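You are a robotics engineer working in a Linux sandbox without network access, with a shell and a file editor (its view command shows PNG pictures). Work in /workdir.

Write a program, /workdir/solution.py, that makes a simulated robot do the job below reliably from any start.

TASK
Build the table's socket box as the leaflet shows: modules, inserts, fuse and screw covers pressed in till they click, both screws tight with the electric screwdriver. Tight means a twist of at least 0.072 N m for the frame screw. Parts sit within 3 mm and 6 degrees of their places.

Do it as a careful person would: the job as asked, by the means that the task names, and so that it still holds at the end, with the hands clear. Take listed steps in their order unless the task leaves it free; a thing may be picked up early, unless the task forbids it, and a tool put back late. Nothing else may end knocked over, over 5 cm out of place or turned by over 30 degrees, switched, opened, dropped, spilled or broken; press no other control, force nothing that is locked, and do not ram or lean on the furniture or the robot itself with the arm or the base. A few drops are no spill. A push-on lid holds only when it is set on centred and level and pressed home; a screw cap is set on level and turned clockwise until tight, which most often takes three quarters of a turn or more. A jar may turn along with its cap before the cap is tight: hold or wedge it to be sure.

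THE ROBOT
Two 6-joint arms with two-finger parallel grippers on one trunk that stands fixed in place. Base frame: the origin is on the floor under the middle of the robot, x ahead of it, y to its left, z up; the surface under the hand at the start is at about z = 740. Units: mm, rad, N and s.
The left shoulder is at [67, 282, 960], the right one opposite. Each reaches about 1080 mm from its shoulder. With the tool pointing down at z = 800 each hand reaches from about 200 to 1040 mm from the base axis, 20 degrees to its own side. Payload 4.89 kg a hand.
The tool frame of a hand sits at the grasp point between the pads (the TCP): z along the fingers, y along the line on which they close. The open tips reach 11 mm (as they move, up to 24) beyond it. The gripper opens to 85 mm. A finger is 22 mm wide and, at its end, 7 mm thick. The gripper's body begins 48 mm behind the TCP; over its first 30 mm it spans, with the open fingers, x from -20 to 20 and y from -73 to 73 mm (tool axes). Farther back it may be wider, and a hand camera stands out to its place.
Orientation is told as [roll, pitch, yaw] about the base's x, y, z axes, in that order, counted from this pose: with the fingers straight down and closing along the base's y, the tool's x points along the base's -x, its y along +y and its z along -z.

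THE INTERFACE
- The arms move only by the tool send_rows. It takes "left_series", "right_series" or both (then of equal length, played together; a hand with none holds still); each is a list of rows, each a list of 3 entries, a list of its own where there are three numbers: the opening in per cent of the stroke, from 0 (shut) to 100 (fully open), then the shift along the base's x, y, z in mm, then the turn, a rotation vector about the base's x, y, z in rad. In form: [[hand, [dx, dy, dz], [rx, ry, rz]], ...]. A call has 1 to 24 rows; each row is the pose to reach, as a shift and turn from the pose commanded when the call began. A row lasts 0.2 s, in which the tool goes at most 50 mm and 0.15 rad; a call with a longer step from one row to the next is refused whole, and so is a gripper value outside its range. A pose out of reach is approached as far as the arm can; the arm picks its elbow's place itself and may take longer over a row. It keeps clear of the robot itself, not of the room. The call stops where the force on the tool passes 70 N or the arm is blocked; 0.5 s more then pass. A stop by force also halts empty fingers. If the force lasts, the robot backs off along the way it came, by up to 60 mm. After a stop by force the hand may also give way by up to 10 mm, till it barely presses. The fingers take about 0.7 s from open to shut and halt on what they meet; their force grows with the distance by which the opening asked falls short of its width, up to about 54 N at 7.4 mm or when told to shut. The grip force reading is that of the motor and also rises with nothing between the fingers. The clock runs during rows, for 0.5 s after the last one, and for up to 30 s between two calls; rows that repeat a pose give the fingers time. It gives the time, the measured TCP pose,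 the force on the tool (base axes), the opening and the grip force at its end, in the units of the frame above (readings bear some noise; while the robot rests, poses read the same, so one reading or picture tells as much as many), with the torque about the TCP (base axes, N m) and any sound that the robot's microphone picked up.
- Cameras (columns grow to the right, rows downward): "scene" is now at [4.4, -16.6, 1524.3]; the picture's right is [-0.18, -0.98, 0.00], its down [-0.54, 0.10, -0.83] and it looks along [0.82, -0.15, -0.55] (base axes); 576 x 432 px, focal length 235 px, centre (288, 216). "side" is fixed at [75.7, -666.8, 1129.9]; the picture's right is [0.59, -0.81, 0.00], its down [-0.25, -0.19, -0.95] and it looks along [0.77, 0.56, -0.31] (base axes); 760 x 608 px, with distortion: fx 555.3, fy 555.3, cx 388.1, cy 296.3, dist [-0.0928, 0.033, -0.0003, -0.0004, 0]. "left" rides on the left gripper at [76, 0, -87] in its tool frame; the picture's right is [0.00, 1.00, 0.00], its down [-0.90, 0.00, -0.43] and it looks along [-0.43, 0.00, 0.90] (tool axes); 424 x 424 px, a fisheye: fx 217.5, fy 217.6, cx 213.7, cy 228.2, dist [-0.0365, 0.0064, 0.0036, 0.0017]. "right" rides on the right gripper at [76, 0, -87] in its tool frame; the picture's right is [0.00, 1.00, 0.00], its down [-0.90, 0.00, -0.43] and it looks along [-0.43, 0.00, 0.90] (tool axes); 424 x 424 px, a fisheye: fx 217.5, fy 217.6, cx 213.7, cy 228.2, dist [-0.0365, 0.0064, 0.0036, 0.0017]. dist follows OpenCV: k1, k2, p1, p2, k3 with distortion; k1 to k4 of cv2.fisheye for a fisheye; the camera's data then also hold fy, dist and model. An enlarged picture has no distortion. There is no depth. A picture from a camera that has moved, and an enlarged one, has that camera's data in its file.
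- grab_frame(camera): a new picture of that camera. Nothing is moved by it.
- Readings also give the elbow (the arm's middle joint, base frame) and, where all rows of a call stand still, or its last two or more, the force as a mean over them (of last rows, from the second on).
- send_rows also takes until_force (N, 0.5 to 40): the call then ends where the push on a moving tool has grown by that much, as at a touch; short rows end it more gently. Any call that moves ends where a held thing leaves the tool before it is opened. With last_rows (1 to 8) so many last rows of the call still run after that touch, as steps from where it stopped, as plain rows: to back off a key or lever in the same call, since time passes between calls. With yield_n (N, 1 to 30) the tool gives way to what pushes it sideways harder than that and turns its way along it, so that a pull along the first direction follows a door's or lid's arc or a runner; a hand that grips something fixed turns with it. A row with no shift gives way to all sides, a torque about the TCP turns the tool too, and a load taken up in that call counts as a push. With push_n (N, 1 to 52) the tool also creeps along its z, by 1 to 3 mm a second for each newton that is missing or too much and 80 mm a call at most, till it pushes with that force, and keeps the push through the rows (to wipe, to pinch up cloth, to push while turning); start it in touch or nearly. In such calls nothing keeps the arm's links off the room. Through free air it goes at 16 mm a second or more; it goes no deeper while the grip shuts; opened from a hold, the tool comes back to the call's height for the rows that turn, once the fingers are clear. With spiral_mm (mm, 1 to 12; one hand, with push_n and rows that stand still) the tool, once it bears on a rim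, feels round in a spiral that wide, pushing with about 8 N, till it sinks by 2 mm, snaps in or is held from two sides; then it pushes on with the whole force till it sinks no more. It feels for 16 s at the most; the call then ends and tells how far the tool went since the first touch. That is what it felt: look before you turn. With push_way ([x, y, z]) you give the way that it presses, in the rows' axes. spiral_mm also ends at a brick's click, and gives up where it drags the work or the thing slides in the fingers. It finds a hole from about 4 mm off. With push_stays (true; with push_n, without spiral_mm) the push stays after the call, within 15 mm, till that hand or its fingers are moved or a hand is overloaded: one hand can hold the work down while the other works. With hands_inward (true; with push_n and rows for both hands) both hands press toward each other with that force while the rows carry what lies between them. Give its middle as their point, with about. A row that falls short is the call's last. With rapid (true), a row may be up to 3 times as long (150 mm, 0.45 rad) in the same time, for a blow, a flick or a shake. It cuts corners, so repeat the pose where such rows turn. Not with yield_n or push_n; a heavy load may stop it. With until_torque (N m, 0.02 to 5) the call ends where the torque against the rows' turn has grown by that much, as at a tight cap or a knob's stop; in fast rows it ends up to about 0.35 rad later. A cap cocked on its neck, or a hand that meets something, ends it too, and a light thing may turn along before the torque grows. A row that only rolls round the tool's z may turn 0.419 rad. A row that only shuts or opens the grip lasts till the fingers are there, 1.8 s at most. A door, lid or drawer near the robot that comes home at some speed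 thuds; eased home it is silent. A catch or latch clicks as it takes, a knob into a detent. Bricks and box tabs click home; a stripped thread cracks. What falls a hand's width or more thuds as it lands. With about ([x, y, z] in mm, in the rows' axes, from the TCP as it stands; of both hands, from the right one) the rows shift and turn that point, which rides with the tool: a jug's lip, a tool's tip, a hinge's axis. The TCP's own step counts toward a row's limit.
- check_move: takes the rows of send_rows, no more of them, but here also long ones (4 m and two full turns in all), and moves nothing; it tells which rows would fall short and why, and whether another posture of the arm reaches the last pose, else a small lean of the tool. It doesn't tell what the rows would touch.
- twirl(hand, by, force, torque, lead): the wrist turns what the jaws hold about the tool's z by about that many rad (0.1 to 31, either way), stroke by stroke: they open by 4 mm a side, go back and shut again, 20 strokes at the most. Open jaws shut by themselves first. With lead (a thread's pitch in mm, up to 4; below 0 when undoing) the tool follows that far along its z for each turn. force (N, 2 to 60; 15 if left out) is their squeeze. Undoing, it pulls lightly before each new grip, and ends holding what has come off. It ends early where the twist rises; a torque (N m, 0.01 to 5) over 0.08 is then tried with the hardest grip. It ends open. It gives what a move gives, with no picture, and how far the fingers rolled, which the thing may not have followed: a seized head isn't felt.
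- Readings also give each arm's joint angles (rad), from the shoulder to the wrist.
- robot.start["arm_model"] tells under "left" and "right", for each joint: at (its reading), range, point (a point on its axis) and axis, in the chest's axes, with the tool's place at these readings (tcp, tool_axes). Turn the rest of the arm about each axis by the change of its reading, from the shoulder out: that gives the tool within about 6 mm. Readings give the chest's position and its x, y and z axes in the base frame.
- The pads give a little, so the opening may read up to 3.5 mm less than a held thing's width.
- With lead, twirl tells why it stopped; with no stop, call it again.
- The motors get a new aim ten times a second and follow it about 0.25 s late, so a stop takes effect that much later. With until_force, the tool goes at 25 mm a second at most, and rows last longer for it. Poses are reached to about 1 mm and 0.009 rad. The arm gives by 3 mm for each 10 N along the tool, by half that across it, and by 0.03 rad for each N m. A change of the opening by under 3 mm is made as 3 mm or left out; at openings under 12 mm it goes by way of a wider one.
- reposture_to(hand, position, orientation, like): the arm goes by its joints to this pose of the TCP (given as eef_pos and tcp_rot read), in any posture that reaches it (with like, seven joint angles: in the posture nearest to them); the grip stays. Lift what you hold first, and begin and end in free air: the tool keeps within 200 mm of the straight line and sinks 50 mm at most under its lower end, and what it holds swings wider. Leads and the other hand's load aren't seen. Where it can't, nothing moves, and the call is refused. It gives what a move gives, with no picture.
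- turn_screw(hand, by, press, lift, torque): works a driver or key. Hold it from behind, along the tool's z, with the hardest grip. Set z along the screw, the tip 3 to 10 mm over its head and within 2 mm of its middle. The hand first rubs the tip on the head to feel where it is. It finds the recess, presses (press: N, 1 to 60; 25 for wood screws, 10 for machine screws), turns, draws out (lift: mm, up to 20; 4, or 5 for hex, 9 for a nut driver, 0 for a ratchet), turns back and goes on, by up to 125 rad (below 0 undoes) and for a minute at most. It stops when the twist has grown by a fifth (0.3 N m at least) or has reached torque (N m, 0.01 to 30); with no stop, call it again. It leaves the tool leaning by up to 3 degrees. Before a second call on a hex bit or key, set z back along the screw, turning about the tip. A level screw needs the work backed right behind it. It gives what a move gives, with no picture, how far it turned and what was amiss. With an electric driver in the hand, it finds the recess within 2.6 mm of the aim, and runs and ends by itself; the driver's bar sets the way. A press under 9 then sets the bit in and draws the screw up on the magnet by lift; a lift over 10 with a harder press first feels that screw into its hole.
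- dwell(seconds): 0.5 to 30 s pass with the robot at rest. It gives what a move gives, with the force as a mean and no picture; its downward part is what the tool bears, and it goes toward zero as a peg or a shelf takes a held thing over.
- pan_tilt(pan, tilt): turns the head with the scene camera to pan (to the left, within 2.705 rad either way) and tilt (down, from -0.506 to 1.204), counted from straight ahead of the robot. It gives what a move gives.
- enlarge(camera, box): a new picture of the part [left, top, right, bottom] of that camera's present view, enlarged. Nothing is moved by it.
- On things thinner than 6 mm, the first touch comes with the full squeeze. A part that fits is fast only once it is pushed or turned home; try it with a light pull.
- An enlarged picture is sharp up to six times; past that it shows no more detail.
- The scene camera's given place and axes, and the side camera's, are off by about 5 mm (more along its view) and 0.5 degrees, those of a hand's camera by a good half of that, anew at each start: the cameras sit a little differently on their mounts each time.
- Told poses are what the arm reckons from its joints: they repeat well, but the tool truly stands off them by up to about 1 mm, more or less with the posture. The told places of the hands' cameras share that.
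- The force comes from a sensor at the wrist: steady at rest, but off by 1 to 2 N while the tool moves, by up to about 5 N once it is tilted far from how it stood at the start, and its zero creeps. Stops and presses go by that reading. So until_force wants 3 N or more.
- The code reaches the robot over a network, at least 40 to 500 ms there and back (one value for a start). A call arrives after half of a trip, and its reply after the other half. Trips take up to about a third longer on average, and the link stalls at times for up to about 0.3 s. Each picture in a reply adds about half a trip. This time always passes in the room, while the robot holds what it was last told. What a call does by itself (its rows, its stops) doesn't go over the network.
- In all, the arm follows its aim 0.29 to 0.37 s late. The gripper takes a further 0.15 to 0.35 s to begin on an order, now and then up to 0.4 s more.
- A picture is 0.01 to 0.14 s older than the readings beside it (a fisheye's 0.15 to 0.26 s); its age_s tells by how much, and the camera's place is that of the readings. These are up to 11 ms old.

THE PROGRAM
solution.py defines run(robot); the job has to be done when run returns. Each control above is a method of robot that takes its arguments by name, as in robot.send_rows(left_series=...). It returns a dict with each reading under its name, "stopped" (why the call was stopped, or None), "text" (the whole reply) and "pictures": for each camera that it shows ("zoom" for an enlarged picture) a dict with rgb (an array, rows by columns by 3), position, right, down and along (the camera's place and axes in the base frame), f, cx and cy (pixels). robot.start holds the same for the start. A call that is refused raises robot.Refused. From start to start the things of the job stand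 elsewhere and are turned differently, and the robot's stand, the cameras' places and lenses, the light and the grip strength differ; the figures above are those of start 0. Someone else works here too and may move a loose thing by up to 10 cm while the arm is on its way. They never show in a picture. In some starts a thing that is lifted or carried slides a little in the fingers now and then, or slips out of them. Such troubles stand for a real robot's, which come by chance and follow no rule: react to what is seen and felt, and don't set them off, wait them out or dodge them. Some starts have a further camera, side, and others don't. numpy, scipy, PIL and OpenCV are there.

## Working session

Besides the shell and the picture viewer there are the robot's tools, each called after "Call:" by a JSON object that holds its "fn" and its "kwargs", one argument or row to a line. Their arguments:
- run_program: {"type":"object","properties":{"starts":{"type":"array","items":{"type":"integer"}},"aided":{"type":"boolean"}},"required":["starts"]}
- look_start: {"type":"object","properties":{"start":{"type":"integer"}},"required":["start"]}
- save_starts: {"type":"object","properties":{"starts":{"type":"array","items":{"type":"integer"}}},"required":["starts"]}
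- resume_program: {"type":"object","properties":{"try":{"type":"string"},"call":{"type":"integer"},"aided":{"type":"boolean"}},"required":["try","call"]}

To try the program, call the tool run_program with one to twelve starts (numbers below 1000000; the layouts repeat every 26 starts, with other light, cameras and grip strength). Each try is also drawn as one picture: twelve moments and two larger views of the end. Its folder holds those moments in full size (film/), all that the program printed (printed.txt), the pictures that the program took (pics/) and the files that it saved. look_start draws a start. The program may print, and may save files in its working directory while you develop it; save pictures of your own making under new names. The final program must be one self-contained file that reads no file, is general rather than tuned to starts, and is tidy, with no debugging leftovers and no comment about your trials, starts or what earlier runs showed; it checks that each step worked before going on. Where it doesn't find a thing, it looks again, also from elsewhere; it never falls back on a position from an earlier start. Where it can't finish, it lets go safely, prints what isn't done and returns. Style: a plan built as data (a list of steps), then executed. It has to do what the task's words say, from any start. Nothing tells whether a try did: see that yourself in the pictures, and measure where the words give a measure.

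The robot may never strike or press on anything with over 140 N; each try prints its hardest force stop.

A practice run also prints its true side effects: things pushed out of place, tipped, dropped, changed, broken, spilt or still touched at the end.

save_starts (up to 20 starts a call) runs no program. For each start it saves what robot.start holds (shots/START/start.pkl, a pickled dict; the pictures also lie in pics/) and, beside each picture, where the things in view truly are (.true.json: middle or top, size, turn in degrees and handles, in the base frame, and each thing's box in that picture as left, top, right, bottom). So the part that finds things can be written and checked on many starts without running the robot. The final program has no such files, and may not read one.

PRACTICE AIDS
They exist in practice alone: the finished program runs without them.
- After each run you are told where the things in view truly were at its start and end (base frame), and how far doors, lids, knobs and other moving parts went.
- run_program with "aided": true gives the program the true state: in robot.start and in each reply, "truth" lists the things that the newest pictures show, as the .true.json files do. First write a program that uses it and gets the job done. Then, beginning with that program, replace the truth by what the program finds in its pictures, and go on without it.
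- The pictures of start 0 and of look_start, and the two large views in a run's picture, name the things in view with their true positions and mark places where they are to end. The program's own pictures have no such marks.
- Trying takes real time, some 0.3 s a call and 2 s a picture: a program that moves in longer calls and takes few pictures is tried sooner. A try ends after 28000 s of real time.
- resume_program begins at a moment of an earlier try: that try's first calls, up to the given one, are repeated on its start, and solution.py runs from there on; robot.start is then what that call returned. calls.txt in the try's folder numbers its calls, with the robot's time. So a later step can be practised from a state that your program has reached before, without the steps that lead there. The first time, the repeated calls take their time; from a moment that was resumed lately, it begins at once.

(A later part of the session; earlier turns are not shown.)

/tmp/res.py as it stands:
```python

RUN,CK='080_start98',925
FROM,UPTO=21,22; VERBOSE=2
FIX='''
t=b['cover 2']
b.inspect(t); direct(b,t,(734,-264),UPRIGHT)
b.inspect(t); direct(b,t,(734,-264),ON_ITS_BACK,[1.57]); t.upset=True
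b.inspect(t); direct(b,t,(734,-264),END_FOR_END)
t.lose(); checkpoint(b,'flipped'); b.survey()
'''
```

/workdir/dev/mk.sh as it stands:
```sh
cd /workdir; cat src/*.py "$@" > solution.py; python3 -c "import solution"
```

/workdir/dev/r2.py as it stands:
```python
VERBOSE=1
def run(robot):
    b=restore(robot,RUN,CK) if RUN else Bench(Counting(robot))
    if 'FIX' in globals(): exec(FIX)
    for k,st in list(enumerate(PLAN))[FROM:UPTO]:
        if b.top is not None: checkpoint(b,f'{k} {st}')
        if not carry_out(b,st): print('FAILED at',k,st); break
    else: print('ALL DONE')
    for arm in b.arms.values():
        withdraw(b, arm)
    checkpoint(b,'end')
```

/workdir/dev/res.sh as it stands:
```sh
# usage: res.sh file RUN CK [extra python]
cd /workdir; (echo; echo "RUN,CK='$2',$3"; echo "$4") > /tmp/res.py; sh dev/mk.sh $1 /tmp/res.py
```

Call:
{"fn": "resume_program", "kwargs": {
  "try": "runs/080_start98",
  "call": 925,
  "aided": true
}}

```text
start 98: the program ran to its end; ended at 2164 s after 194 calls; force stops 0; side effects: none; picture: runs/085_start98/film.png
truly, at the start (base frame, mm): socket box housing middle [791.0, -4.0, 760.0], turned 91.0 degrees; power inlet middle [888.0, -93.0, 753.0], turned -174.0 degrees; cable grommet middle [624.0, -105.0, 753.0], turned 90.0 degrees; trim frame middle [703.0, -62.0, 745.0], turned -89.0 degrees; switch module middle [797.0, 235.0, 763.0], turned 20.0 degrees; mains module middle [891.0, 35.0, 762.0], turned 124.0 degrees; mains module middle [737.0, 396.0, 762.0], turned -117.0 degrees; charger module middle [710.0, 259.0, 762.0], turned 140.0 degrees; grey jack carrier middle [893.0, 159.0, 762.0], turned -135.0 degrees; beige jack carrier middle [956.0, 365.0, 762.0], turned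 -161.0 degrees; blue network insert middle [853.0, -528.0, 747.0], turned -45.0 degrees; yellow network insert middle [734.0, -285.0, 747.0], turned -169.0 degrees; purple video insert middle [930.0, -445.0, 747.0], turned 168.0 degrees; green audio insert middle [736.0, -498.0, 747.0], turned -83.0 degrees; fuse carrier middle [860.0, -183.0, 746.0], turned 52.0 degrees; frame screw middle [885.0, -52.0, 744.0], turned -56.0 degrees
truly, at the end (base frame, mm): socket box housing middle [791.0, -4.0, 760.0], turned 91.0 degrees; power inlet middle [793.0, -177.0, 767.0], turned -89.0 degrees; cable grommet middle [790.0, 169.0, 767.0], turned 91.0 degrees; trim frame middle [792.0, -4.0, 785.0], turned -89.0 degrees; switch module middle [793.0, -127.0, 771.0], turned 91.0 degrees; mains module middle [792.0, -78.0, 770.0], turned 91.0 degrees; mains module middle [792.0, -29.0, 770.0], turned 91.0 degrees; charger module middle [791.0, 20.0, 770.0], turned 91.0 degrees; grey jack carrier middle [791.0, 69.0, 770.0], turned 91.0 degrees; beige jack carrier middle [790.0, 118.0, 770.0], turned 91.0 degrees; blue network insert middle [791.0, 59.0, 782.0], turned -90.0 degrees; yellow network insert middle [791.0, 80.0, 782.0], turned 92.0 degrees; purple video insert middle [790.0, 108.0, 782.0], turned 91.0 degrees; green audio insert middle [790.0, 129.0, 782.0], turned -89.0 degrees; fuse carrier middle [793.0, -116.0, 784.0], turned 148.0 degrees; frame screw middle [790.0, 151.0, 785.0], turned 19.0 degrees
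  #0 inspect cover 2 0.98 lead 5.0 [ 0.6 -0.6  0.1] 
direct r w16 15>15 c0.6
  #1 confirm cover 2 0.96 [0.1 1.2 0.3]
  take: touched -0.7 floor 2.9 force [-1. -1.  1.]
  take: width 16.0 force [-1.  0. -0.] seat [-0.   0.4  0.3]
  #2 held 0.80 [-0.1 -0.  -0.2] -0.0 
  set down True 0.1
  #3 inspect cover 2 0.98 lead 5.0 [-0.3 -0.3  0.1] 
direct r w16 60>-30 c1.6
  #4 confirm cover 2 0.97 [0.6 0.8 0.4]
  take: touched -0.5 floor 1.1 force [-1. -1.  0.]
  take: width 16.0 force [-1. -1. -0.] seat [-0.1  0.2 -0. ]
  #5 held 0.84 [ 0.1  0.  -0.1] -0.0 
  set down True -4.7
  #6 inspect cover 2 0.44 lead 3.1 [ 2.2 10.8 -0. ] 
  #7 round cover 2 0.84 lead 4.6 [ 1.7 15.5 -3.8] 
direct r w16 0>0 c0.2
  #11 confirm cover 2 0.84 [-0.7  0.1  0.3]
  take: touched -0.9 floor 4.0 force [-1. -1.  1.]
  take: width 15.6 force [-1. -1. -2.] seat [-0.   0.5  0.3]
  #12 held 0.67 [-0.4  0.  -0.2] 1.2 
  set down True -6.0
ck 998 flipped
found cover 2 0.89 [ 734. -263.  745.]
found aloft 0.69 [772. -96. 796.]
ck 1025 21 fit in the cover 2
  #13 inspect cover 2 0.88 lead 2.6 [0.7 0.2 0.1] 
  #14 round cover 2 0.84 lead 4.0 [ 0.   0.1 -0.7] 
cover 2: r w16 60>-30 c6.4 via [ 734. -264.] z0
  #18 confirm cover 2 0.89 [0.  0.2 0.5]
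  take: touched -0.4 floor 1.6 force [-2.  0. -0.]
  take: width 15.6 force [-2. -1. -1.] seat [ 0.5 -0.4 -0.4]
  #19 held 0.78 [ 0.5 -0.1  0.2] 0.0 
  set down True -4.0
  #20 inspect cover 2 0.83 lead 2.1 [-4.3  1.8 -0.1] 
cover 2: r w16 -30>60 c3.7 via [ 686. -104.] z1
  #21 confirm cover 2 0.57 [ 0.7 -1.7 -0.9]
  take: touched -0.2 floor 1.1 force [-2. -1.  0.]
  take: width 15.6 force [-2. -0. -1.] seat [ 0.3  0.3 -0.6]
  #22 held 0.86 [-0.2 -0.  -0.3] 0.0 
  set down True -0.8
  #23 inspect cover 2 0.97 lead 5.0 [-0.5 -2.2  0.4] 
cover 2: l w16 0>0 c0.5
  #24 confirm cover 2 0.93 [-0.5  0.9 -0. ]
  take: touched -0.8 floor 3.8 force [0. 0. 2.]
  take: width 15.6 force [ 0. -0.  1.] seat [ 0.2 -0.1 -0.1]
  #25 held 0.71 [-0.4 -0.  -0.3] 0.0 true-est [  1.2   0.2 -20.9] tilt 0/0
  #26 confirm housing 0.84 [ 0.2 -0.3 -1.4]
  base 0.82 [-0.  -0.1 -0. ]
  line up [ 0.86  0.2  -0.91] 0.008
  in: touched True sunk 2.4 of 5.3 force [-0.  0.  2.] 
  push hard 20: sunk 2.7 [-4.7  1.5 19.2] 
  push hard 30: sunk 3.8 [-7.1  1.9 26.8] heard: snap
    20 N 0.1 
    30 N 0.0 
    40 N -0.2 
    52 N -0.3 
    20 N 0.1 
    3 N 0.4 
  press left lean 0: first 0.5, at 3 N 0.4 [1. 0. 2.] 
ALL DONE
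ck 1119 end
```

```bash
cd /workdir && sh dev/res.sh dev/r2.py '' 0 "FROM,UPTO=0,22; VERBOSE=0"
```

```text
(no output)
```

Call:
{"fn": "run_program", "kwargs": {
  "starts": [122,123,124,125,126,127,128,129,130,131,132,133]
}}

```text
start 122: the program ran to its end; ended at 1826 s after 912 calls; force stops 0; side effects: none; picture: runs/086_start122/film.png
truly, at the start (base frame, mm): socket box housing middle [831.0, 27.0, 760.0], turned -89.0 degrees; power inlet middle [900.0, -47.0, 753.0], turned 119.0 degrees; cable grommet middle [758.0, -413.0, 753.0], turned 166.0 degrees; trim frame middle [730.0, 41.0, 745.0], turned -93.0 degrees; switch module middle [825.0, 383.0, 763.0], turned 78.0 degrees; mains module middle [802.0, 293.0, 762.0], turned -61.0 degrees; mains module middle [689.0, 515.0, 762.0], turned 45.0 degrees; charger module middle [955.0, 123.0, 762.0], turned -166.0 degrees; grey jack carrier middle [666.0, 347.0, 762.0], turned -21.0 degrees; beige jack carrier middle [1002.0, 507.0, 762.0], turned 160.0 degrees; blue network insert middle [711.0, -301.0, 747.0], turned -34.0 degrees; yellow network insert middle [815.0, -427.0, 747.0], turned 174.0 degrees; purple video insert middle [742.0, -182.0, 747.0], turned -107.0 degrees; green audio insert middle [645.0, -246.0, 747.0], turned -39.0 degrees; fuse carrier middle [880.0, -307.0, 746.0], turned -120.0 degrees; frame screw middle [935.0, 54.0, 743.0], turned 171.0 degrees
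truly, at the end (base frame, mm): socket box housing middle [830.0, 26.0, 760.0], turned -90.0 degrees; power inlet middle [828.0, 199.0, 767.0], turned 90.0 degrees; cable grommet middle [831.0, -147.0, 767.0], turned -89.0 degrees; trim frame middle [830.0, 27.0, 785.0], turned -89.0 degrees; switch module middle [829.0, 149.0, 772.0], turned -89.0 degrees; mains module middle [830.0, 51.0, 770.0], turned -89.0 degrees; mains module middle [829.0, 100.0, 770.0], turned -89.0 degrees; charger module middle [830.0, 2.0, 770.0], turned 90.0 degrees; grey jack carrier middle [830.0, -47.0, 770.0], turned -89.0 degrees; beige jack carrier middle [831.0, -96.0, 770.0], turned -89.0 degrees; blue network insert middle [830.0, -37.0, 782.0], turned -89.0 degrees; yellow network insert middle [830.0, -58.0, 782.0], turned -91.0 degrees; purple video insert middle [831.0, -86.0, 782.0], turned -90.0 degrees; green audio insert middle [831.0, -107.0, 782.0], turned -88.0 degrees; fuse carrier middle [829.0, 138.0, 784.0], turned -169.0 degrees; frame screw middle [831.0, -129.0, 785.0], turned 69.0 degrees
fit in the charger: the charger is not where it was
ALL DONE

start 123: the program ran to its end; ended at 2206 s after 1147 calls; force stops 0; side effects: none; picture: runs/086_start123/film.png
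truly, at the start (base frame, mm): socket box housing middle [796.0, 80.0, 760.0], turned -90.0 degrees; power inlet middle [939.0, -51.0, 753.0], turned -70.0 degrees; cable grommet middle [885.0, 0.0, 753.0], turned 143.0 degrees; trim frame middle [690.0, 36.0, 745.0], turned -80.0 degrees; switch module middle [923.0, 214.0, 763.0], turned 64.0 degrees; mains module middle [807.0, 350.0, 762.0], turned 39.0 degrees; mains module middle [934.0, 549.0, 762.0], turned -67.0 degrees; charger module middle [834.0, 426.0, 762.0], turned 88.0 degrees; grey jack carrier middle [727.0, 389.0, 762.0], turned 144.0 degrees; beige jack carrier middle [1018.0, 379.0, 762.0], turned 50.0 degrees; blue network insert middle [778.0, -468.0, 747.0], turned 70.0 degrees; yellow network insert middle [680.0, -376.0, 747.0], turned 139.0 degrees; purple video insert middle [775.0, -212.0, 747.0], turned 115.0 degrees; green audio insert middle [704.0, -295.0, 747.0], turned 130.0 degrees; fuse carrier middle [705.0, -247.0, 746.0], turned 79.0 degrees; frame screw middle [634.0, -236.0, 744.0], turned -145.0 degrees
truly, at the end (base frame, mm): socket box housing middle [795.0, 80.0, 760.0], turned -90.0 degrees; power inlet middle [795.0, 253.0, 767.0], turned 90.0 degrees; cable grommet middle [797.0, -94.0, 767.0], turned -89.0 degrees; trim frame middle [796.0, 79.0, 785.0], turned -90.0 degrees; switch module middle [795.0, 202.0, 771.0], turned -90.0 degrees; mains module middle [795.0, 104.0, 770.0], turned -90.0 degrees; mains module middle [795.0, 153.0, 770.0], turned -89.0 degrees; charger module middle [796.0, 55.0, 770.0], turned -90.0 degrees; grey jack carrier middle [796.0, 6.0, 770.0], turned -90.0 degrees; beige jack carrier middle [796.0, -43.0, 770.0], turned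 -90.0 degrees; blue network insert middle [796.0, 17.0, 782.0], turned 91.0 degrees; yellow network insert middle [796.0, -4.0, 782.0], turned -89.0 degrees; purple video insert middle [796.0, -32.0, 782.0], turned 90.0 degrees; green audio insert middle [796.0, -53.0, 782.0], turned -91.0 degrees; fuse carrier middle [795.0, 191.0, 784.0], turned -74.0 degrees; frame screw middle [794.0, 235.0, 785.0], turned 52.0 degrees
fit carrier the beige carrier: the purple insert is not where it was
fit in the cover 1: the cover 1 does not go home
fit in the cover 1: the cover 1 does not go home
fit in the cover 1: the cover 1 does not go home
fit in the cover 1: the cover 1 does not go home
ALL DONE

start 124: the program ran to its end; ended at 2077 s after 1062 calls; force stops 0; side effects: none; picture: runs/086_start124/film.png
truly, at the start (base frame, mm): socket box housing middle [791.0, -4.0, 760.0], turned 91.0 degrees; power inlet middle [888.0, -93.0, 753.0], turned -174.0 degrees; cable grommet middle [624.0, -105.0, 753.0], turned 90.0 degrees; trim frame middle [703.0, -62.0, 745.0], turned -89.0 degrees; switch module middle [797.0, 235.0, 763.0], turned 20.0 degrees; mains module middle [891.0, 35.0, 762.0], turned 124.0 degrees; mains module middle [737.0, 396.0, 762.0], turned -117.0 degrees; charger module middle [710.0, 259.0, 762.0], turned 140.0 degrees; grey jack carrier middle [893.0, 159.0, 762.0], turned -135.0 degrees; beige jack carrier middle [956.0, 365.0, 762.0], turned -161.0 degrees; blue network insert middle [853.0, -528.0, 747.0], turned -45.0 degrees; yellow network insert middle [734.0, -285.0, 747.0], turned -169.0 degrees; purple video insert middle [930.0, -445.0, 747.0], turned 168.0 degrees; green audio insert middle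 [736.0, -498.0, 747.0], turned -83.0 degrees; fuse carrier middle [860.0, -183.0, 746.0], turned 52.0 degrees; frame screw middle [885.0, -52.0, 744.0], turned -56.0 degrees
truly, at the end (base frame, mm): socket box housing middle [790.0, -4.0, 760.0], turned 90.0 degrees; power inlet middle [791.0, -178.0, 767.0], turned -90.0 degrees; cable grommet middle [789.0, 169.0, 767.0], turned 91.0 degrees; trim frame middle [790.0, -4.0, 785.0], turned -90.0 degrees; switch module middle [791.0, -127.0, 771.0], turned 90.0 degrees; mains module middle [790.0, -78.0, 770.0], turned 90.0 degrees; mains module middle [790.0, -29.0, 770.0], turned 90.0 degrees; charger module middle [790.0, 20.0, 770.0], turned 90.0 degrees; grey jack carrier middle [790.0, 69.0, 770.0], turned 90.0 degrees; beige jack carrier middle [790.0, 118.0, 770.0], turned 90.0 degrees; blue network insert middle [790.0, 59.0, 782.0], turned 90.0 degrees; yellow network insert middle [790.0, 80.0, 782.0], turned 91.0 degrees; purple video insert middle [790.0, 108.0, 782.0], turned 90.0 degrees; green audio insert middle [790.0, 129.0, 782.0], turned -91.0 degrees; fuse carrier middle [791.0, -116.0, 784.0], turned -177.0 degrees; frame screw middle [791.0, -159.0, 785.0], turned 73.0 degrees
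fit carrier the beige carrier: the beige carrier is not where it was
put in the screw 1: the right arm did not get through (stopped in row 10 (right hand): the held thing left the tool; the commanded pose is now the measured one)
ALL DONE

start 125: the program ran to its end; ended at 2919 s after 1399 calls; force stops 0; side effects: none; picture: runs/086_start125/film.png
truly, at the start (base frame, mm): socket box housing middle [830.0, 100.0, 760.0], turned -90.0 degrees; power inlet middle [721.0, 19.0, 753.0], turned 95.0 degrees; cable grommet middle [917.0, -60.0, 753.0], turned 33.0 degrees; trim frame middle [649.0, 58.0, 745.0], turned 91.0 degrees; switch module middle [816.0, 369.0, 763.0], turned -62.0 degrees; mains module middle [916.0, 255.0, 762.0], turned -101.0 degrees; mains module middle [812.0, 467.0, 762.0], turned 117.0 degrees; charger module middle [660.0, 512.0, 762.0], turned 6.0 degrees; grey jack carrier middle [899.0, 436.0, 762.0], turned -66.0 degrees; beige jack carrier middle [677.0, 415.0, 762.0], turned 8.0 degrees; blue network insert middle [746.0, -166.0, 747.0], turned -123.0 degrees; yellow network insert middle [738.0, 201.0, 747.0], turned -36.0 degrees; purple video insert middle [796.0, -417.0, 747.0], turned -150.0 degrees; green audio insert middle [883.0, -240.0, 747.0], turned 87.0 degrees; fuse carrier middle [791.0, -270.0, 746.0], turned -154.0 degrees; frame screw middle [683.0, -190.0, 744.0], turned 87.0 degrees
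truly, at the end (base frame, mm): socket box housing middle [814.0, 100.0, 760.0], turned -91.0 degrees; power inlet middle [817.0, 273.0, 767.0], turned 89.0 degrees; cable grommet middle [812.0, -73.0, 767.0], turned -90.0 degrees; trim frame middle [814.0, 100.0, 785.0], turned 89.0 degrees; switch module middle [816.0, 223.0, 771.0], turned -91.0 degrees; mains module middle [815.0, 125.0, 770.0], turned 89.0 degrees; mains module middle [815.0, 174.0, 770.0], turned 89.0 degrees; charger module middle [814.0, 76.0, 771.0], turned -91.0 degrees; grey jack carrier middle [813.0, 27.0, 770.0], turned -91.0 degrees; beige jack carrier middle [813.0, -22.0, 770.0], turned -91.0 degrees; blue network insert middle [813.0, 37.0, 782.0], turned -93.0 degrees; yellow network insert middle [813.0, 16.0, 782.0], turned -92.0 degrees; purple video insert middle [813.0, -12.0, 782.0], turned -92.0 degrees; green audio insert middle [812.0, -33.0, 782.0], turned -91.0 degrees; fuse carrier middle [816.0, 212.0, 784.0], turned -130.0 degrees; frame screw middle [812.0, -55.0, 785.0], turned 93.0 degrees
fit in the frame: the left arm did not get through (stopped in row 7 (left hand): the held thing left the tool; the commanded pose is now the measured one)
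fit in the frame: the left arm did not get through (stopped in row 5 (left hand): the held thing left the tool; the commanded pose is now the measured one)
tighten the screw 1: the screw 1 does not tighten
tighten the screw 1: the screw 1 does not tighten
ALL DONE

start 126: the program ran to its end; ended at 2744 s after 1277 calls; force stops 0; side effects: none; picture: runs/086_start126/film.png
truly, at the start (base frame, mm): socket box housing middle [880.0, 50.0, 760.0], turned -90.0 degrees; power inlet middle [965.0, -113.0, 753.0], turned 168.0 degrees; cable grommet middle [696.0, 9.0, 753.0], turned -170.0 degrees; trim frame middle [764.0, 17.0, 745.0], turned 90.0 degrees; switch module middle [917.0, 472.0, 763.0], turned 134.0 degrees; mains module middle [769.0, 294.0, 762.0], turned -157.0 degrees; mains module middle [955.0, 237.0, 762.0], turned 134.0 degrees; charger module middle [707.0, 379.0, 762.0], turned -134.0 degrees; grey jack carrier middle [768.0, 457.0, 762.0], turned 123.0 degrees; beige jack carrier middle [1081.0, 414.0, 762.0], turned 15.0 degrees; blue network insert middle [903.0, -427.0, 747.0], turned 180.0 degrees; yellow network insert middle [728.0, -225.0, 747.0], turned -97.0 degrees; purple video insert middle [903.0, -370.0, 747.0], turned -165.0 degrees; green audio insert middle [1000.0, -344.0, 747.0], turned 51.0 degrees; fuse carrier middle [945.0, -34.0, 746.0], turned 94.0 degrees; frame screw middle [765.0, -291.0, 743.0], turned -157.0 degrees
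truly, at the end (base frame, mm): socket box housing middle [880.0, 49.0, 760.0], turned -90.0 degrees; power inlet middle [882.0, 223.0, 767.0], turned 89.0 degrees; cable grommet middle [879.0, -124.0, 767.0], turned -90.0 degrees; trim frame middle [881.0, 50.0, 785.0], turned 90.0 degrees; switch module middle [881.0, 172.0, 771.0], turned -90.0 degrees; mains module middle [881.0, 123.0, 770.0], turned 90.0 degrees; mains module middle [880.0, 74.0, 770.0], turned 90.0 degrees; charger module middle [880.0, 25.0, 770.0], turned -90.0 degrees; grey jack carrier middle [880.0, -24.0, 770.0], turned -90.0 degrees; beige jack carrier middle [879.0, -73.0, 770.0], turned -90.0 degrees; blue network insert middle [880.0, -14.0, 782.0], turned 92.0 degrees; yellow network insert middle [880.0, -35.0, 782.0], turned -91.0 degrees; purple video insert middle [879.0, -63.0, 782.0], turned 90.0 degrees; green audio insert middle [879.0, -84.0, 782.0], turned -90.0 degrees; fuse carrier middle [881.0, 161.0, 784.0], turned -132.0 degrees; frame screw middle [881.0, 204.0, 785.0], turned 8.0 degrees
fit in the mains 2: the mains 2 is not where it was
fit carrier the beige carrier: the right arm did not get through (stopped in row 11 (right hand): the held thing left the tool; the commanded pose is now the measured one)
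fit carrier the beige carrier: the left arm did not get through (stopped in row 12 (left hand): the held thing left the tool; the commanded pose is now the measured one)
fit in the cover 1: the right arm did not get through (stopped in row 7 (right hand): the held thing left the tool; the commanded pose is now the measured one)
ALL DONE

start 127: the program ran to its end; ended at 1738 s after 877 calls; force stops 0; side effects: none; picture: runs/086_start127/film.png
truly, at the start (base frame, mm): socket box housing middle [805.0, 134.0, 760.0], turned -82.0 degrees; power inlet middle [809.0, -388.0, 753.0], turned 102.0 degrees; cable grommet middle [636.0, -95.0, 753.0], turned -40.0 degrees; trim frame middle [710.0, 100.0, 745.0], turned -90.0 degrees; switch module middle [859.0, 493.0, 763.0], turned -50.0 degrees; mains module middle [640.0, 358.0, 762.0], turned -171.0 degrees; mains module middle [889.0, 382.0, 762.0], turned -172.0 degrees; charger module middle [916.0, 163.0, 762.0], turned 49.0 degrees; grey jack carrier middle [643.0, 453.0, 762.0], turned -156.0 degrees; beige jack carrier middle [679.0, 572.0, 762.0], turned 108.0 degrees; blue network insert middle [682.0, -337.0, 747.0], turned -52.0 degrees; yellow network insert middle [894.0, 32.0, 747.0], turned 108.0 degrees; purple video insert middle [712.0, -262.0, 747.0], turned 60.0 degrees; green audio insert middle [662.0, -166.0, 747.0], turned -110.0 degrees; fuse carrier middle [957.0, -9.0, 746.0], turned -160.0 degrees; frame screw middle [657.0, 95.0, 744.0], turned 2.0 degrees
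truly, at the end (base frame, mm): socket box housing middle [805.0, 133.0, 760.0], turned -82.0 degrees; power inlet middle [781.0, 305.0, 767.0], turned 98.0 degrees; cable grommet middle [828.0, -39.0, 767.0], turned -82.0 degrees; trim frame middle [805.0, 133.0, 785.0], turned 98.0 degrees; switch module middle [788.0, 254.0, 771.0], turned -82.0 degrees; mains module middle [795.0, 206.0, 770.0], turned 98.0 degrees; mains module middle [801.0, 157.0, 770.0], turned 98.0 degrees; charger module middle [808.0, 108.0, 770.0], turned -82.0 degrees; grey jack carrier middle [815.0, 60.0, 770.0], turned -82.0 degrees; beige jack carrier middle [821.0, 11.0, 770.0], turned -82.0 degrees; blue network insert middle [813.0, 70.0, 782.0], turned -82.0 degrees; yellow network insert middle [816.0, 49.0, 782.0], turned -82.0 degrees; purple video insert middle [820.0, 22.0, 782.0], turned 97.0 degrees; green audio insert middle [823.0, 1.0, 782.0], turned -81.0 degrees; fuse carrier middle [790.0, 243.0, 784.0], turned -161.0 degrees; frame screw middle [826.0, -21.0, 785.0], turned 170.0 degrees
ALL DONE

start 128: the program ran to its end; ended at 2077 s after 890 calls; force stops 0; side effects: none; picture: runs/086_start128/film.png
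truly, at the start (base frame, mm): socket box housing middle [826.0, 80.0, 760.0], turned -88.0 degrees; power inlet middle [836.0, -399.0, 753.0], turned -37.0 degrees; cable grommet middle [944.0, -47.0, 753.0], turned -149.0 degrees; trim frame middle [721.0, 146.0, 745.0], turned -81.0 degrees; switch module middle [908.0, 436.0, 763.0], turned 11.0 degrees; mains module middle [696.0, 431.0, 762.0], turned 8.0 degrees; mains module middle [928.0, 162.0, 762.0], turned 57.0 degrees; charger module middle [797.0, 445.0, 762.0], turned -110.0 degrees; grey jack carrier middle [909.0, 304.0, 762.0], turned -92.0 degrees; beige jack carrier middle [944.0, 369.0, 762.0], turned 176.0 degrees; blue network insert middle [724.0, -392.0, 747.0], turned 82.0 degrees; yellow network insert middle [912.0, -283.0, 747.0], turned 12.0 degrees; purple video insert middle [640.0, -114.0, 747.0], turned -165.0 degrees; green audio insert middle [707.0, -232.0, 747.0], turned -34.0 degrees; fuse carrier middle [742.0, -71.0, 746.0], turned -51.0 degrees; frame screw middle [643.0, -35.0, 743.0], turned -128.0 degrees
truly, at the end (base frame, mm): socket box housing middle [826.0, 80.0, 760.0], turned -88.0 degrees; power inlet middle [819.0, 253.0, 767.0], turned 92.0 degrees; cable grommet middle [833.0, -94.0, 767.0], turned -87.0 degrees; trim frame middle [826.0, 80.0, 785.0], turned -88.0 degrees; switch module middle [822.0, 202.0, 771.0], turned -88.0 degrees; mains module middle [824.0, 153.0, 770.0], turned -88.0 degrees; mains module middle [825.0, 104.0, 770.0], turned 92.0 degrees; charger module middle [827.0, 55.0, 770.0], turned 92.0 degrees; grey jack carrier middle [829.0, 6.0, 770.0], turned -88.0 degrees; beige jack carrier middle [831.0, -43.0, 770.0], turned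 -88.0 degrees; blue network insert middle [829.0, 17.0, 782.0], turned 92.0 degrees; yellow network insert middle [829.0, -4.0, 782.0], turned -87.0 degrees; purple video insert middle [830.0, -32.0, 782.0], turned 93.0 degrees; green audio insert middle [831.0, -53.0, 782.0], turned 92.0 degrees; fuse carrier middle [822.0, 191.0, 784.0], turned -147.0 degrees; frame screw middle [820.0, 235.0, 785.0], turned 32.0 degrees
fit in the inlet: the inlet is not where it was
ALL DONE

start 129: the program ran to its end; ended at 2275 s after 953 calls; force stops 0; side effects: none; picture: runs/086_start129/film.png
truly, at the start (base frame, mm): socket box housing middle [884.0, -76.0, 760.0], turned -93.0 degrees; power inlet middle [717.0, -25.0, 753.0], turned 130.0 degrees; cable grommet middle [811.0, -430.0, 753.0], turned -57.0 degrees; trim frame middle [789.0, -30.0, 745.0], turned -87.0 degrees; switch module middle [974.0, 291.0, 763.0], turned 116.0 degrees; mains module middle [774.0, 206.0, 762.0], turned -27.0 degrees; mains module middle [877.0, 321.0, 762.0], turned -72.0 degrees; charger module middle [875.0, 183.0, 762.0], turned 156.0 degrees; grey jack carrier middle [717.0, 379.0, 762.0], turned -66.0 degrees; beige jack carrier middle [984.0, -136.0, 762.0], turned -132.0 degrees; blue network insert middle [743.0, -284.0, 747.0], turned 70.0 degrees; yellow network insert middle [935.0, -357.0, 747.0], turned -64.0 degrees; purple video insert middle [682.0, -80.0, 747.0], turned -102.0 degrees; green audio insert middle [707.0, -577.0, 747.0], turned 72.0 degrees; fuse carrier middle [889.0, -466.0, 746.0], turned 171.0 degrees; frame screw middle [711.0, -137.0, 744.0], turned 149.0 degrees
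truly, at the end (base frame, mm): socket box housing middle [885.0, -76.0, 760.0], turned -93.0 degrees; power inlet middle [895.0, 98.0, 767.0], turned 87.0 degrees; cable grommet middle [874.0, -249.0, 767.0], turned -93.0 degrees; trim frame middle [885.0, -76.0, 785.0], turned 87.0 degrees; switch module middle [892.0, 46.0, 771.0], turned -93.0 degrees; mains module middle [889.0, -2.0, 770.0], turned -93.0 degrees; mains module middle [886.0, -51.0, 770.0], turned -93.0 degrees; charger module middle [883.0, -100.0, 770.0], turned -93.0 degrees; grey jack carrier middle [881.0, -149.0, 770.0], turned -93.0 degrees; beige jack carrier middle [878.0, -198.0, 770.0], turned -93.0 degrees; blue network insert middle [881.0, -139.0, 782.0], turned -93.0 degrees; yellow network insert middle [880.0, -160.0, 782.0], turned 88.0 degrees; purple video insert middle [878.0, -188.0, 782.0], turned -93.0 degrees; green audio insert middle [877.0, -209.0, 782.0], turned -94.0 degrees; fuse carrier middle [891.0, 35.0, 784.0], turned -173.0 degrees; frame screw middle [894.0, 79.0, 785.0], turned 63.0 degrees
fit in the cover 2: the right arm finds no free way
fit in the cover 2: the cover 2 does not go home
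ALL DONE

start 130: the program ran to its end; ended at 2257 s after 954 calls; force stops 0; side effects: none; picture: runs/086_start130/film.png
truly, at the start (base frame, mm): socket box housing middle [987.0, -77.0, 760.0], turned -95.0 degrees; power inlet middle [835.0, -59.0, 753.0], turned -32.0 degrees; cable grommet middle [756.0, -573.0, 753.0], turned 95.0 degrees; trim frame middle [739.0, -15.0, 745.0], turned 94.0 degrees; switch module middle [884.0, 390.0, 763.0], turned 163.0 degrees; mains module middle [977.0, 240.0, 762.0], turned -78.0 degrees; mains module middle [743.0, 226.0, 762.0], turned 15.0 degrees; charger module middle [861.0, 144.0, 762.0], turned -120.0 degrees; grey jack carrier middle [883.0, 301.0, 762.0], turned 140.0 degrees; beige jack carrier middle [831.0, 57.0, 762.0], turned -72.0 degrees; blue network insert middle [721.0, -269.0, 747.0], turned 81.0 degrees; yellow network insert middle [763.0, -361.0, 747.0], turned 108.0 degrees; purple video insert middle [852.0, -436.0, 747.0], turned -57.0 degrees; green audio insert middle [732.0, -472.0, 747.0], turned -11.0 degrees; fuse carrier middle [738.0, -308.0, 746.0], turned -164.0 degrees; frame screw middle [933.0, -551.0, 743.0], turned 106.0 degrees
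truly, at the end (base frame, mm): socket box housing middle [831.0, -88.0, 760.0], turned -84.0 degrees; power inlet middle [812.0, 84.0, 767.0], turned 97.0 degrees; cable grommet middle [850.0, -260.0, 767.0], turned -83.0 degrees; trim frame middle [831.0, -88.0, 785.0], turned 96.0 degrees; switch module middle [818.0, 34.0, 771.0], turned -84.0 degrees; mains module middle [828.0, -64.0, 770.0], turned -84.0 degrees; mains module middle [823.0, -15.0, 770.0], turned -83.0 degrees; charger module middle [834.0, -112.0, 770.0], turned -84.0 degrees; grey jack carrier middle [839.0, -161.0, 770.0], turned -84.0 degrees; beige jack carrier middle [845.0, -210.0, 770.0], turned -84.0 degrees; blue network insert middle [838.0, -151.0, 782.0], turned -84.0 degrees; yellow network insert middle [840.0, -172.0, 782.0], turned -85.0 degrees; purple video insert middle [843.0, -199.0, 782.0], turned 96.0 degrees; green audio insert middle [846.0, -220.0, 782.0], turned -81.0 degrees; fuse carrier middle [819.0, 23.0, 784.0], turned -140.0 degrees; frame screw middle [848.0, -242.0, 785.0], turned 114.0 degrees
ALL DONE

start 131: the program ran to its end; ended at 2092 s after 1062 calls; force stops 0; side effects: none; picture: runs/086_start131/film.png
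truly, at the start (base frame, mm): socket box housing middle [838.0, 114.0, 760.0], turned -73.0 degrees; power inlet middle [759.0, -202.0, 753.0], turned 50.0 degrees; cable grommet middle [769.0, -131.0, 753.0], turned 24.0 degrees; trim frame middle [709.0, 85.0, 745.0], turned -90.0 degrees; switch module middle [763.0, 510.0, 763.0], turned 108.0 degrees; mains module middle [659.0, 315.0, 762.0], turned 109.0 degrees; mains module middle [671.0, 445.0, 762.0], turned -25.0 degrees; charger module middle [996.0, 367.0, 762.0], turned -53.0 degrees; grey jack carrier middle [862.0, 379.0, 762.0], turned -30.0 degrees; beige jack carrier middle [767.0, 409.0, 762.0], turned 137.0 degrees; blue network insert middle [973.0, 6.0, 747.0], turned 124.0 degrees; yellow network insert middle [749.0, -269.0, 747.0], turned -126.0 degrees; purple video insert middle [723.0, -143.0, 747.0], turned -74.0 degrees; green audio insert middle [647.0, 62.0, 747.0], turned 107.0 degrees; fuse carrier middle [806.0, -379.0, 746.0], turned 56.0 degrees; frame screw middle [849.0, -93.0, 744.0], turned -140.0 degrees
truly, at the end (base frame, mm): socket box housing middle [838.0, 114.0, 760.0], turned -73.0 degrees; power inlet middle [786.0, 279.0, 767.0], turned 107.0 degrees; cable grommet middle [890.0, -52.0, 767.0], turned -73.0 degrees; trim frame middle [838.0, 113.0, 785.0], turned -73.0 degrees; switch module middle [801.0, 230.0, 772.0], turned -72.0 degrees; mains module middle [830.0, 137.0, 770.0], turned 107.0 degrees; mains module middle [816.0, 184.0, 770.0], turned -72.0 degrees; charger module middle [845.0, 90.0, 770.0], turned -73.0 degrees; grey jack carrier middle [860.0, 43.0, 770.0], turned -73.0 degrees; beige jack carrier middle [874.0, -3.0, 770.0],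 turned -73.0 degrees; blue network insert middle [857.0, 54.0, 782.0], turned 108.0 degrees; yellow network insert middle [863.0, 33.0, 782.0], turned 107.0 degrees; purple video insert middle [871.0, 7.0, 782.0], turned -72.0 degrees; green audio insert middle [878.0, -13.0, 782.0], turned -73.0 degrees; fuse carrier middle [804.0, 220.0, 785.0], turned -148.0 degrees; frame screw middle [791.0, 261.0, 785.0], turned 37.0 degrees
fit in the cover 1: the cover 1 does not go home
fit in the cover 2: the cover 2 does not go home
fit in the cover 2: the cover 2 does not go home
fit in the cover 2: the cover 2 does not go home
ALL DONE

start 132: the program ran to its end; ended at 2196 s after 1112 calls; force stops 0; side effects: none; picture: runs/086_start132/film.png
truly, at the start (base frame, mm): socket box housing middle [809.0, -59.0, 760.0], turned -87.0 degrees; power inlet middle [946.0, -172.0, 753.0], turned 34.0 degrees; cable grommet middle [816.0, -545.0, 753.0], turned 95.0 degrees; trim frame middle [710.0, -100.0, 745.0], turned -90.0 degrees; switch module middle [726.0, 185.0, 763.0], turned -118.0 degrees; mains module middle [962.0, 56.0, 762.0], turned -17.0 degrees; mains module middle [793.0, 338.0, 762.0], turned 81.0 degrees; charger module middle [1004.0, 316.0, 762.0], turned -125.0 degrees; grey jack carrier middle [800.0, 234.0, 762.0], turned 92.0 degrees; beige jack carrier middle [952.0, -23.0, 762.0], turned -5.0 degrees; blue network insert middle [658.0, -595.0, 747.0], turned -86.0 degrees; yellow network insert middle [652.0, -146.0, 747.0], turned 46.0 degrees; purple video insert middle [653.0, -259.0, 747.0], turned 77.0 degrees; green audio insert middle [707.0, -419.0, 747.0], turned 54.0 degrees; fuse carrier middle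 [805.0, -494.0, 746.0], turned -163.0 degrees; frame screw middle [645.0, -45.0, 744.0], turned 137.0 degrees
truly, at the end (base frame, mm): socket box housing middle [809.0, -59.0, 760.0], turned -87.0 degrees; power inlet middle [799.0, 114.0, 767.0], turned 93.0 degrees; cable grommet middle [819.0, -232.0, 767.0], turned -86.0 degrees; trim frame middle [809.0, -60.0, 785.0], turned -87.0 degrees; switch module middle [802.0, 63.0, 771.0], turned -87.0 degrees; mains module middle [808.0, -35.0, 770.0], turned -87.0 degrees; mains module middle [805.0, 14.0, 770.0], turned -87.0 degrees; charger module middle [810.0, -84.0, 770.0], turned 93.0 degrees; grey jack carrier middle [813.0, -133.0, 770.0], turned -87.0 degrees; beige jack carrier middle [816.0, -182.0, 770.0], turned -87.0 degrees; blue network insert middle [813.0, -122.0, 782.0], turned -86.0 degrees; yellow network insert middle [814.0, -143.0, 782.0], turned -86.0 degrees; purple video insert middle [815.0, -171.0, 782.0], turned -85.0 degrees; green audio insert middle [817.0, -192.0, 782.0], turned -88.0 degrees; fuse carrier middle [803.0, 52.0, 784.0], turned -128.0 degrees; frame screw middle [825.0, -224.0, 794.0], turned 170.0 degrees
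tighten the screw 1: the screw 1 is not in its hole
tighten the screw 1: the screw 1 is not where it was
tighten the screw 1: no hand gets at the screw 1
tighten the screw 1: the fingers did not get down beside the screw 1
tighten the screw 1: no hand gets at the screw 1
tighten the screw 1: no hand gets at the screw 1
FAILED at 17 tighten the screw 1

start 133: the program ran to its end; ended at 2420 s after 1056 calls; force stops 0; side effects: none; picture: runs/086_start133/film.png
truly, at the start (base frame, mm): socket box housing middle [865.0, 67.0, 760.0], turned 86.0 degrees; power inlet middle [690.0, -316.0, 753.0], turned 99.0 degrees; cable grommet middle [985.0, 26.0, 753.0], turned 126.0 degrees; trim frame middle [715.0, 81.0, 745.0], turned -88.0 degrees; switch module middle [811.0, 404.0, 763.0], turned -111.0 degrees; mains module middle [670.0, 369.0, 762.0], turned 57.0 degrees; mains module middle [774.0, 576.0, 762.0], turned 11.0 degrees; charger module middle [826.0, 322.0, 762.0], turned 136.0 degrees; grey jack carrier middle [953.0, 323.0, 762.0], turned 33.0 degrees; beige jack carrier middle [1043.0, 446.0, 762.0], turned -47.0 degrees; blue network insert middle [929.0, -354.0, 747.0], turned 39.0 degrees; yellow network insert middle [933.0, -297.0, 747.0], turned 155.0 degrees; purple video insert middle [732.0, -137.0, 747.0], turned 151.0 degrees; green audio insert middle [787.0, -41.0, 747.0], turned 177.0 degrees; fuse carrier middle [652.0, -88.0, 746.0], turned -141.0 degrees; frame screw middle [957.0, -16.0, 744.0], turned -31.0 degrees
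truly, at the end (base frame, mm): socket box housing middle [864.0, 67.0, 760.0], turned 85.0 degrees; power inlet middle [850.0, -106.0, 767.0], turned -95.0 degrees; cable grommet middle [880.0, 240.0, 767.0], turned 85.0 degrees; trim frame middle [864.0, 66.0, 785.0], turned -95.0 degrees; switch module middle [854.0, -55.0, 771.0], turned 85.0 degrees; mains module middle [858.0, -7.0, 770.0], turned 85.0 degrees; mains module middle [862.0, 42.0, 770.0], turned -94.0 degrees; charger module middle [867.0, 91.0, 770.0], turned 85.0 degrees; grey jack carrier middle [871.0, 140.0, 770.0], turned 85.0 degrees; beige jack carrier middle [875.0, 189.0, 770.0], turned 85.0 degrees; blue network insert middle [870.0, 129.0, 782.0], turned 86.0 degrees; yellow network insert middle [872.0, 150.0, 782.0], turned 84.0 degrees; purple video insert middle [874.0, 178.0, 782.0], turned 84.0 degrees; green audio insert middle [876.0, 199.0, 782.0], turned 82.0 degrees; fuse carrier middle [855.0, -44.0, 784.0], turned 160.0 degrees; frame screw middle [851.0, -88.0, 785.0], turned 107.0 degrees
fit in the cover 2: the cover 2 does not go home
fit in the cover 2: the cover 2 does not go home
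fit in the cover 2: the cover 2 does not go home
ALL DONE
```

```bash
cd /workdir; for r in runs/086_*; do echo "== $r"; awk '/^ck .* 20 fit/{f=1} f' $r/trace.txt | grep -E "in: touched|push hard|press |pop|^ck|cover [12]:|^    [0-9]+ N" | sed -E 's/^      .*(heard: pop).*/   POP/' | cut -c1-100 | tr '\n' '|' | sed -E 's/ +/ /g; s/push hard/ph/g; s/heard: //g; s/in: touched//g; s/force \[[^]]*\]//g; s/ck [0-9]+ 2[01] fit in the cover/\n  C/g; s/cover [12]: [lr] w16//g; s/\[[^]]*\]//g; s/ N / /g; s/sunk //g; s/\| +/|/g; s/ +\|/|/g; s/(press [^|]*\|)/\1\n       /g'; echo; done | grep -v '^ *$' | cut -c1-250
```

```text
== runs/086_start122
  C 1|15>15 c0.9|True 0.3 of 5.0|ph 20: 3.3|ph 30: 3.5|ph 40: 5.1  snap|20 -0.9|30 -1.1|40 -1.2|52 -1.3|20 -0.9|3 -0.6|press left lean 0: first -0.3, at 3 -0.6|
  C 2|0>0 c0.5|True -0.8 of 4.4|ph 20: 3.0|ph 30: 3.1|ph 40: 5.8|20 0.3|30 -0.4 snap|40 -0.5 snap|52 -0.6 snap|20 -0.2 snap|3 0.1 snap|press right lean 0: first 1.1, at 3 0.1  snap|
       ck 912 end|
== runs/086_start123
  C 1|0>0 c0.5|True 0.1 of 4.9|ph 20: 2.7|ph 30: 2.8|ph 40: 3.9  snap|POP|20 0.2|30 -0.3 snap|40 -0.2 snap|52 -0.3 snap|20 0.0 snap|3 0.5 snap|press right lean 0: first 1.0, at 3 0.5  snap|
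       POP|20 1.3|30 1.1 snap|40 1.0 snap|52 0.9 snap|20 1.3 snap|POP|3 1.8 snappop|press left lean 0: first 1.8, at 3 1.8  snappop|
       20 1.5|30 1.2 snap|40 1.1 snap|52 1.0 snap|20 1.4 snap|3 1.7 snap|press right lean 0: first 1.9, at 3 1.7  snap|
       POP|20 1.2|30 0.7 snap|40 0.7 snap|52 0.6 snap|20 0.8 snap|POP|3 1.9 snappop|press left lean 0: first 1.7, at 3 1.9  snappop|
       0>0 c2.2 via  z1|0>0 c0.5|True -0.4 of 4.4|ph 20: 3.0|ph 30: 3.0|ph 40: 3.7|20 0.2|30 -1.0 snap|40 -1.1 snap|52 -1.2 snap|20 -0.9 snap|3 -0.5 snap|press right lean 0: first 0.6, at 3 -0.5  snap|
  C 2|30>30 c1.4|True -0.6 of 4.0|ph 20: 3.0|ph 30: 3.1|ph 40: 5.1  snap|20 -0.6|30 -0.8|40 -0.8|52 -0.9|20 -0.6|3 -0.3|press left lean 0: first -0.2, at 3 -0.3|
       ck 1147 end|
== runs/086_start124
  C 1|0>0 c0.5|True -0.7 of 4.2|ph 20: 2.9|ph 30: 3.2|ph 40: 6.2  snap|20 -1.2|30 -1.3|40 -1.4|52 -1.5|20 -1.2|3 -0.9|press right lean 0: first -0.8, at 3 -0.9|
  C 2|15>15 c0.9|False 2.6 of 4.5|ph 20: 3.6  snap|20 -0.2|30 -0.4|40 -0.3|52 -0.4|20 -0.0|3 -0.0|press left lean 0: first 0.1, at 3 -0.0|
       ck 1062 end|
== runs/086_start125
  C 1|0>0 c0.5|True -0.0 of 4.8|20 -0.7|30 -0.8|40 -0.9|52 -1.0|20 -0.6|3 -0.3|press right lean 0: first -0.3, at 3 -0.3|
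  C 2|30>30 c1.4|True 0.4 of 4.2|ph 20: 1.7  snap|20 1.2|30 1.1|40 1.0|52 0.8|20 1.1|3 1.3|press left lean 0: first 1.5, at 3 1.3|
       ck 1399 end|
== runs/086_start126
  C 1|0>0 c0.5|-30>60 c3.5 via  z1|0>0 c0.5|True -0.5 of 4.5|ph 20: 2.8|ph 30: 3.1|ph 40: 5.1  snap|20 -0.6|30 -0.7|40 -1.0|52 -1.1|20 -0.8|3 -0.5|press right lean 0: first -0.2, at 3 -0.5|
  C 2|30>30 c1.5|True 2.1 of 3.7|ph 20: 2.4|ph 30: 3.4  snap|20 -0.4|30 -0.9|40 -1.0|52 -1.0|20 -0.7|3 -0.4|press left lean 0: first -0.0, at 3 -0.4|
       ck 1277 end|
== runs/086_start127
  C 1|0>0 c0.5|True -1.0 of 4.6|ph 20: 3.0|ph 30: 3.8  snap|POP|20 0.1|30 -0.7 snap|40 -0.8 snap|52 -0.9 snap|20 -0.6 snap|3 -0.2 snap|press right lean 0: first 0.9, at 3 -0.2  snap|
  C 2|30>30 c1.8|True -0.6 of 3.6|ph 20: 3.2|ph 30: 3.9  snap|20 -1.3|30 -1.4|40 -1.3|52 -1.4|20 -1.1|3 -0.8|press left lean 0: first -0.9, at 3 -0.8|
       ck 877 end|
== runs/086_start128
  C 1|0>0 c0.5|True -0.2 of 4.7|20 -0.7|30 -0.8|40 -1.0|52 -1.0|20 -0.7|3 -0.4|press right lean 0: first 0.5, at 3 -0.4|
  C 2|45>45 c2.2|False 1.6 of 4.2|ph 20: 2.0|ph 30: 2.9  snap|20 -0.1|30 -0.2|40 -0.2|52 -0.3|20 0.0|3 0.3|press left lean 0: first 0.3, at 3 0.3|
       ck 890 end|
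== runs/086_start129
  C 1|30>30 c1.4|False 1.7 of 3.7|ph 20: 2.0|ph 30: 2.1|ph 40: 5.0|20 0.9|30 -0.1 snap|40 -0.2 snap|52 -0.3 snap|20 -0.0 snap|3 0.6 snap|press left lean 15: first 2.0, at 3 0.6  snap|
  C 2|0>0 c0.5|True 3.0 of 4.5|ph 20: 3.2|ph 30: 3.4|ph 40: 6.9|20 0.0|30 -0.6 snap|40 -0.7 snap|52 -0.8 snap|20 -0.4 snap|3 0.0 snap|press right lean 0: first 0.5, at 3 0.0  snap|
       POP|20 0.9|30 0.7|40 -0.6 snap|52 -0.7 snap|20 -0.4 snap|3 -0.1 snap|press right lean 0: first 1.4, at 3 -0.1  snap|
       ck 953 end|
== runs/086_start130
  C 1|0>0 c0.6|True 2.6 of 4.5|ph 20: 2.9|ph 30: 3.7  snap|20 -0.2|30 -0.4|40 -0.3|52 -0.4|20 -0.1|3 0.2|press right lean 0: first 0.1, at 3 0.2|
  C 2|0>0 c0.8|False 2.8 of 4.4|ph 20: 3.1|ph 30: 3.2|ph 40: 6.0  snap|20 -0.1|30 -0.2|40 -0.4|52 -0.5|20 -0.2|3 0.1|press left lean 0: first 0.3, at 3 0.1|
       ck 954 end|
== runs/086_start131
  C 1|15>15 c0.9|True 1.0 of 4.5|ph 20: 3.6|ph 30: 4.6  snap|POP|20 -1.3 snap|30 -1.5 snap|40 -1.6 snap|52 -1.8 snap|20 -1.5 snap|3 -1.0 snap|press right lean 15: first -0.3, at 3 -1.0  snap|
       POP|20 0.1 snap|30 -0.1 snap|40 -0.2 snap|52 -0.6 snap|20 -0.4 snap|3 0.1 snap|press left lean 15: first 1.1, at 3 0.1  snap|
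  C 2|-30>-30 c2.2|True 1.0 of 4.3|ph 20: 4.0|ph 30: 4.4  snap|POP|20 -0.7 snap|30 -0.9 snap|40 -1.0 snap|52 -1.1 snap|20 -0.8 snap|POP|3 0.0 snappop|press left lean 0: first 0.2, at 3 0.0  snappop|
       20 0.6 snap|30 0.3 snap|40 0.3 snap|52 0.2 snap|20 0.5 snap|POP|3 1.2 snappop|press left lean 0: first 1.4, at 3 1.2  snappop|
       20 1.3|30 1.0 snap|40 1.0 snap|52 0.9 snap|20 1.2 snap|POP|3 2.1 snappop|press left lean 0: first 2.0, at 3 2.1  snappop|
       0>0 c2.2 via  z1|0>0 c0.5|True 0.2 of 4.2|ph 20: 2.7|ph 30: 2.9|ph 40: 6.3  snap|20 -1.2|30 -1.3|40 -1.4|52 -1.3|20 -1.0|3 -0.8|press left lean 0: first -0.9, at 3 -0.8|
       ck 1062 end|
== runs/086_start132
== runs/086_start133
  C 1|0>0 c0.5|True -0.1 of 5.4|ph 20: 3.7  snap|20 -1.2|30 -1.3|40 -1.4|52 -1.5|20 -1.2|3 -0.9|press right lean 0: first -0.8, at 3 -0.9|
  C 2|0>0 c2.3 via  z1|0>0 c0.5|True 2.2 of 4.8|ph 20: 2.5|ph 30: 2.6|ph 40: 3.6  snap|POP|20 0.7|30 0.3 snap|40 0.2 snap|52 -0.0 snap|20 0.3 snap|POP|3 1.1 snappop|press left lean 0: first 1.3, at 3 1.1  snappop|
       20 0.5|30 0.1 snap|40 0.0 snap|52 -0.6 snap|20 -0.3 snap|3 0.3 snap|press left lean 0: first 0.8, at 3 0.3  snap|
       POP|20 0.2|30 -0.2 snap|40 -0.3 snap|52 -0.5 snap|20 -0.3 snap|3 0.3 snap|press left lean 0: first 0.8, at 3 0.3  snap|
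       POP|20 -0.2|30 -1.1 snap|40 -1.2 snap|52 -1.3 snap|20 -1.0 snap|3 -0.7 snap|press left lean 0: first 0.7, at 3 -0.7  snap|
       ck 1056 end|
```

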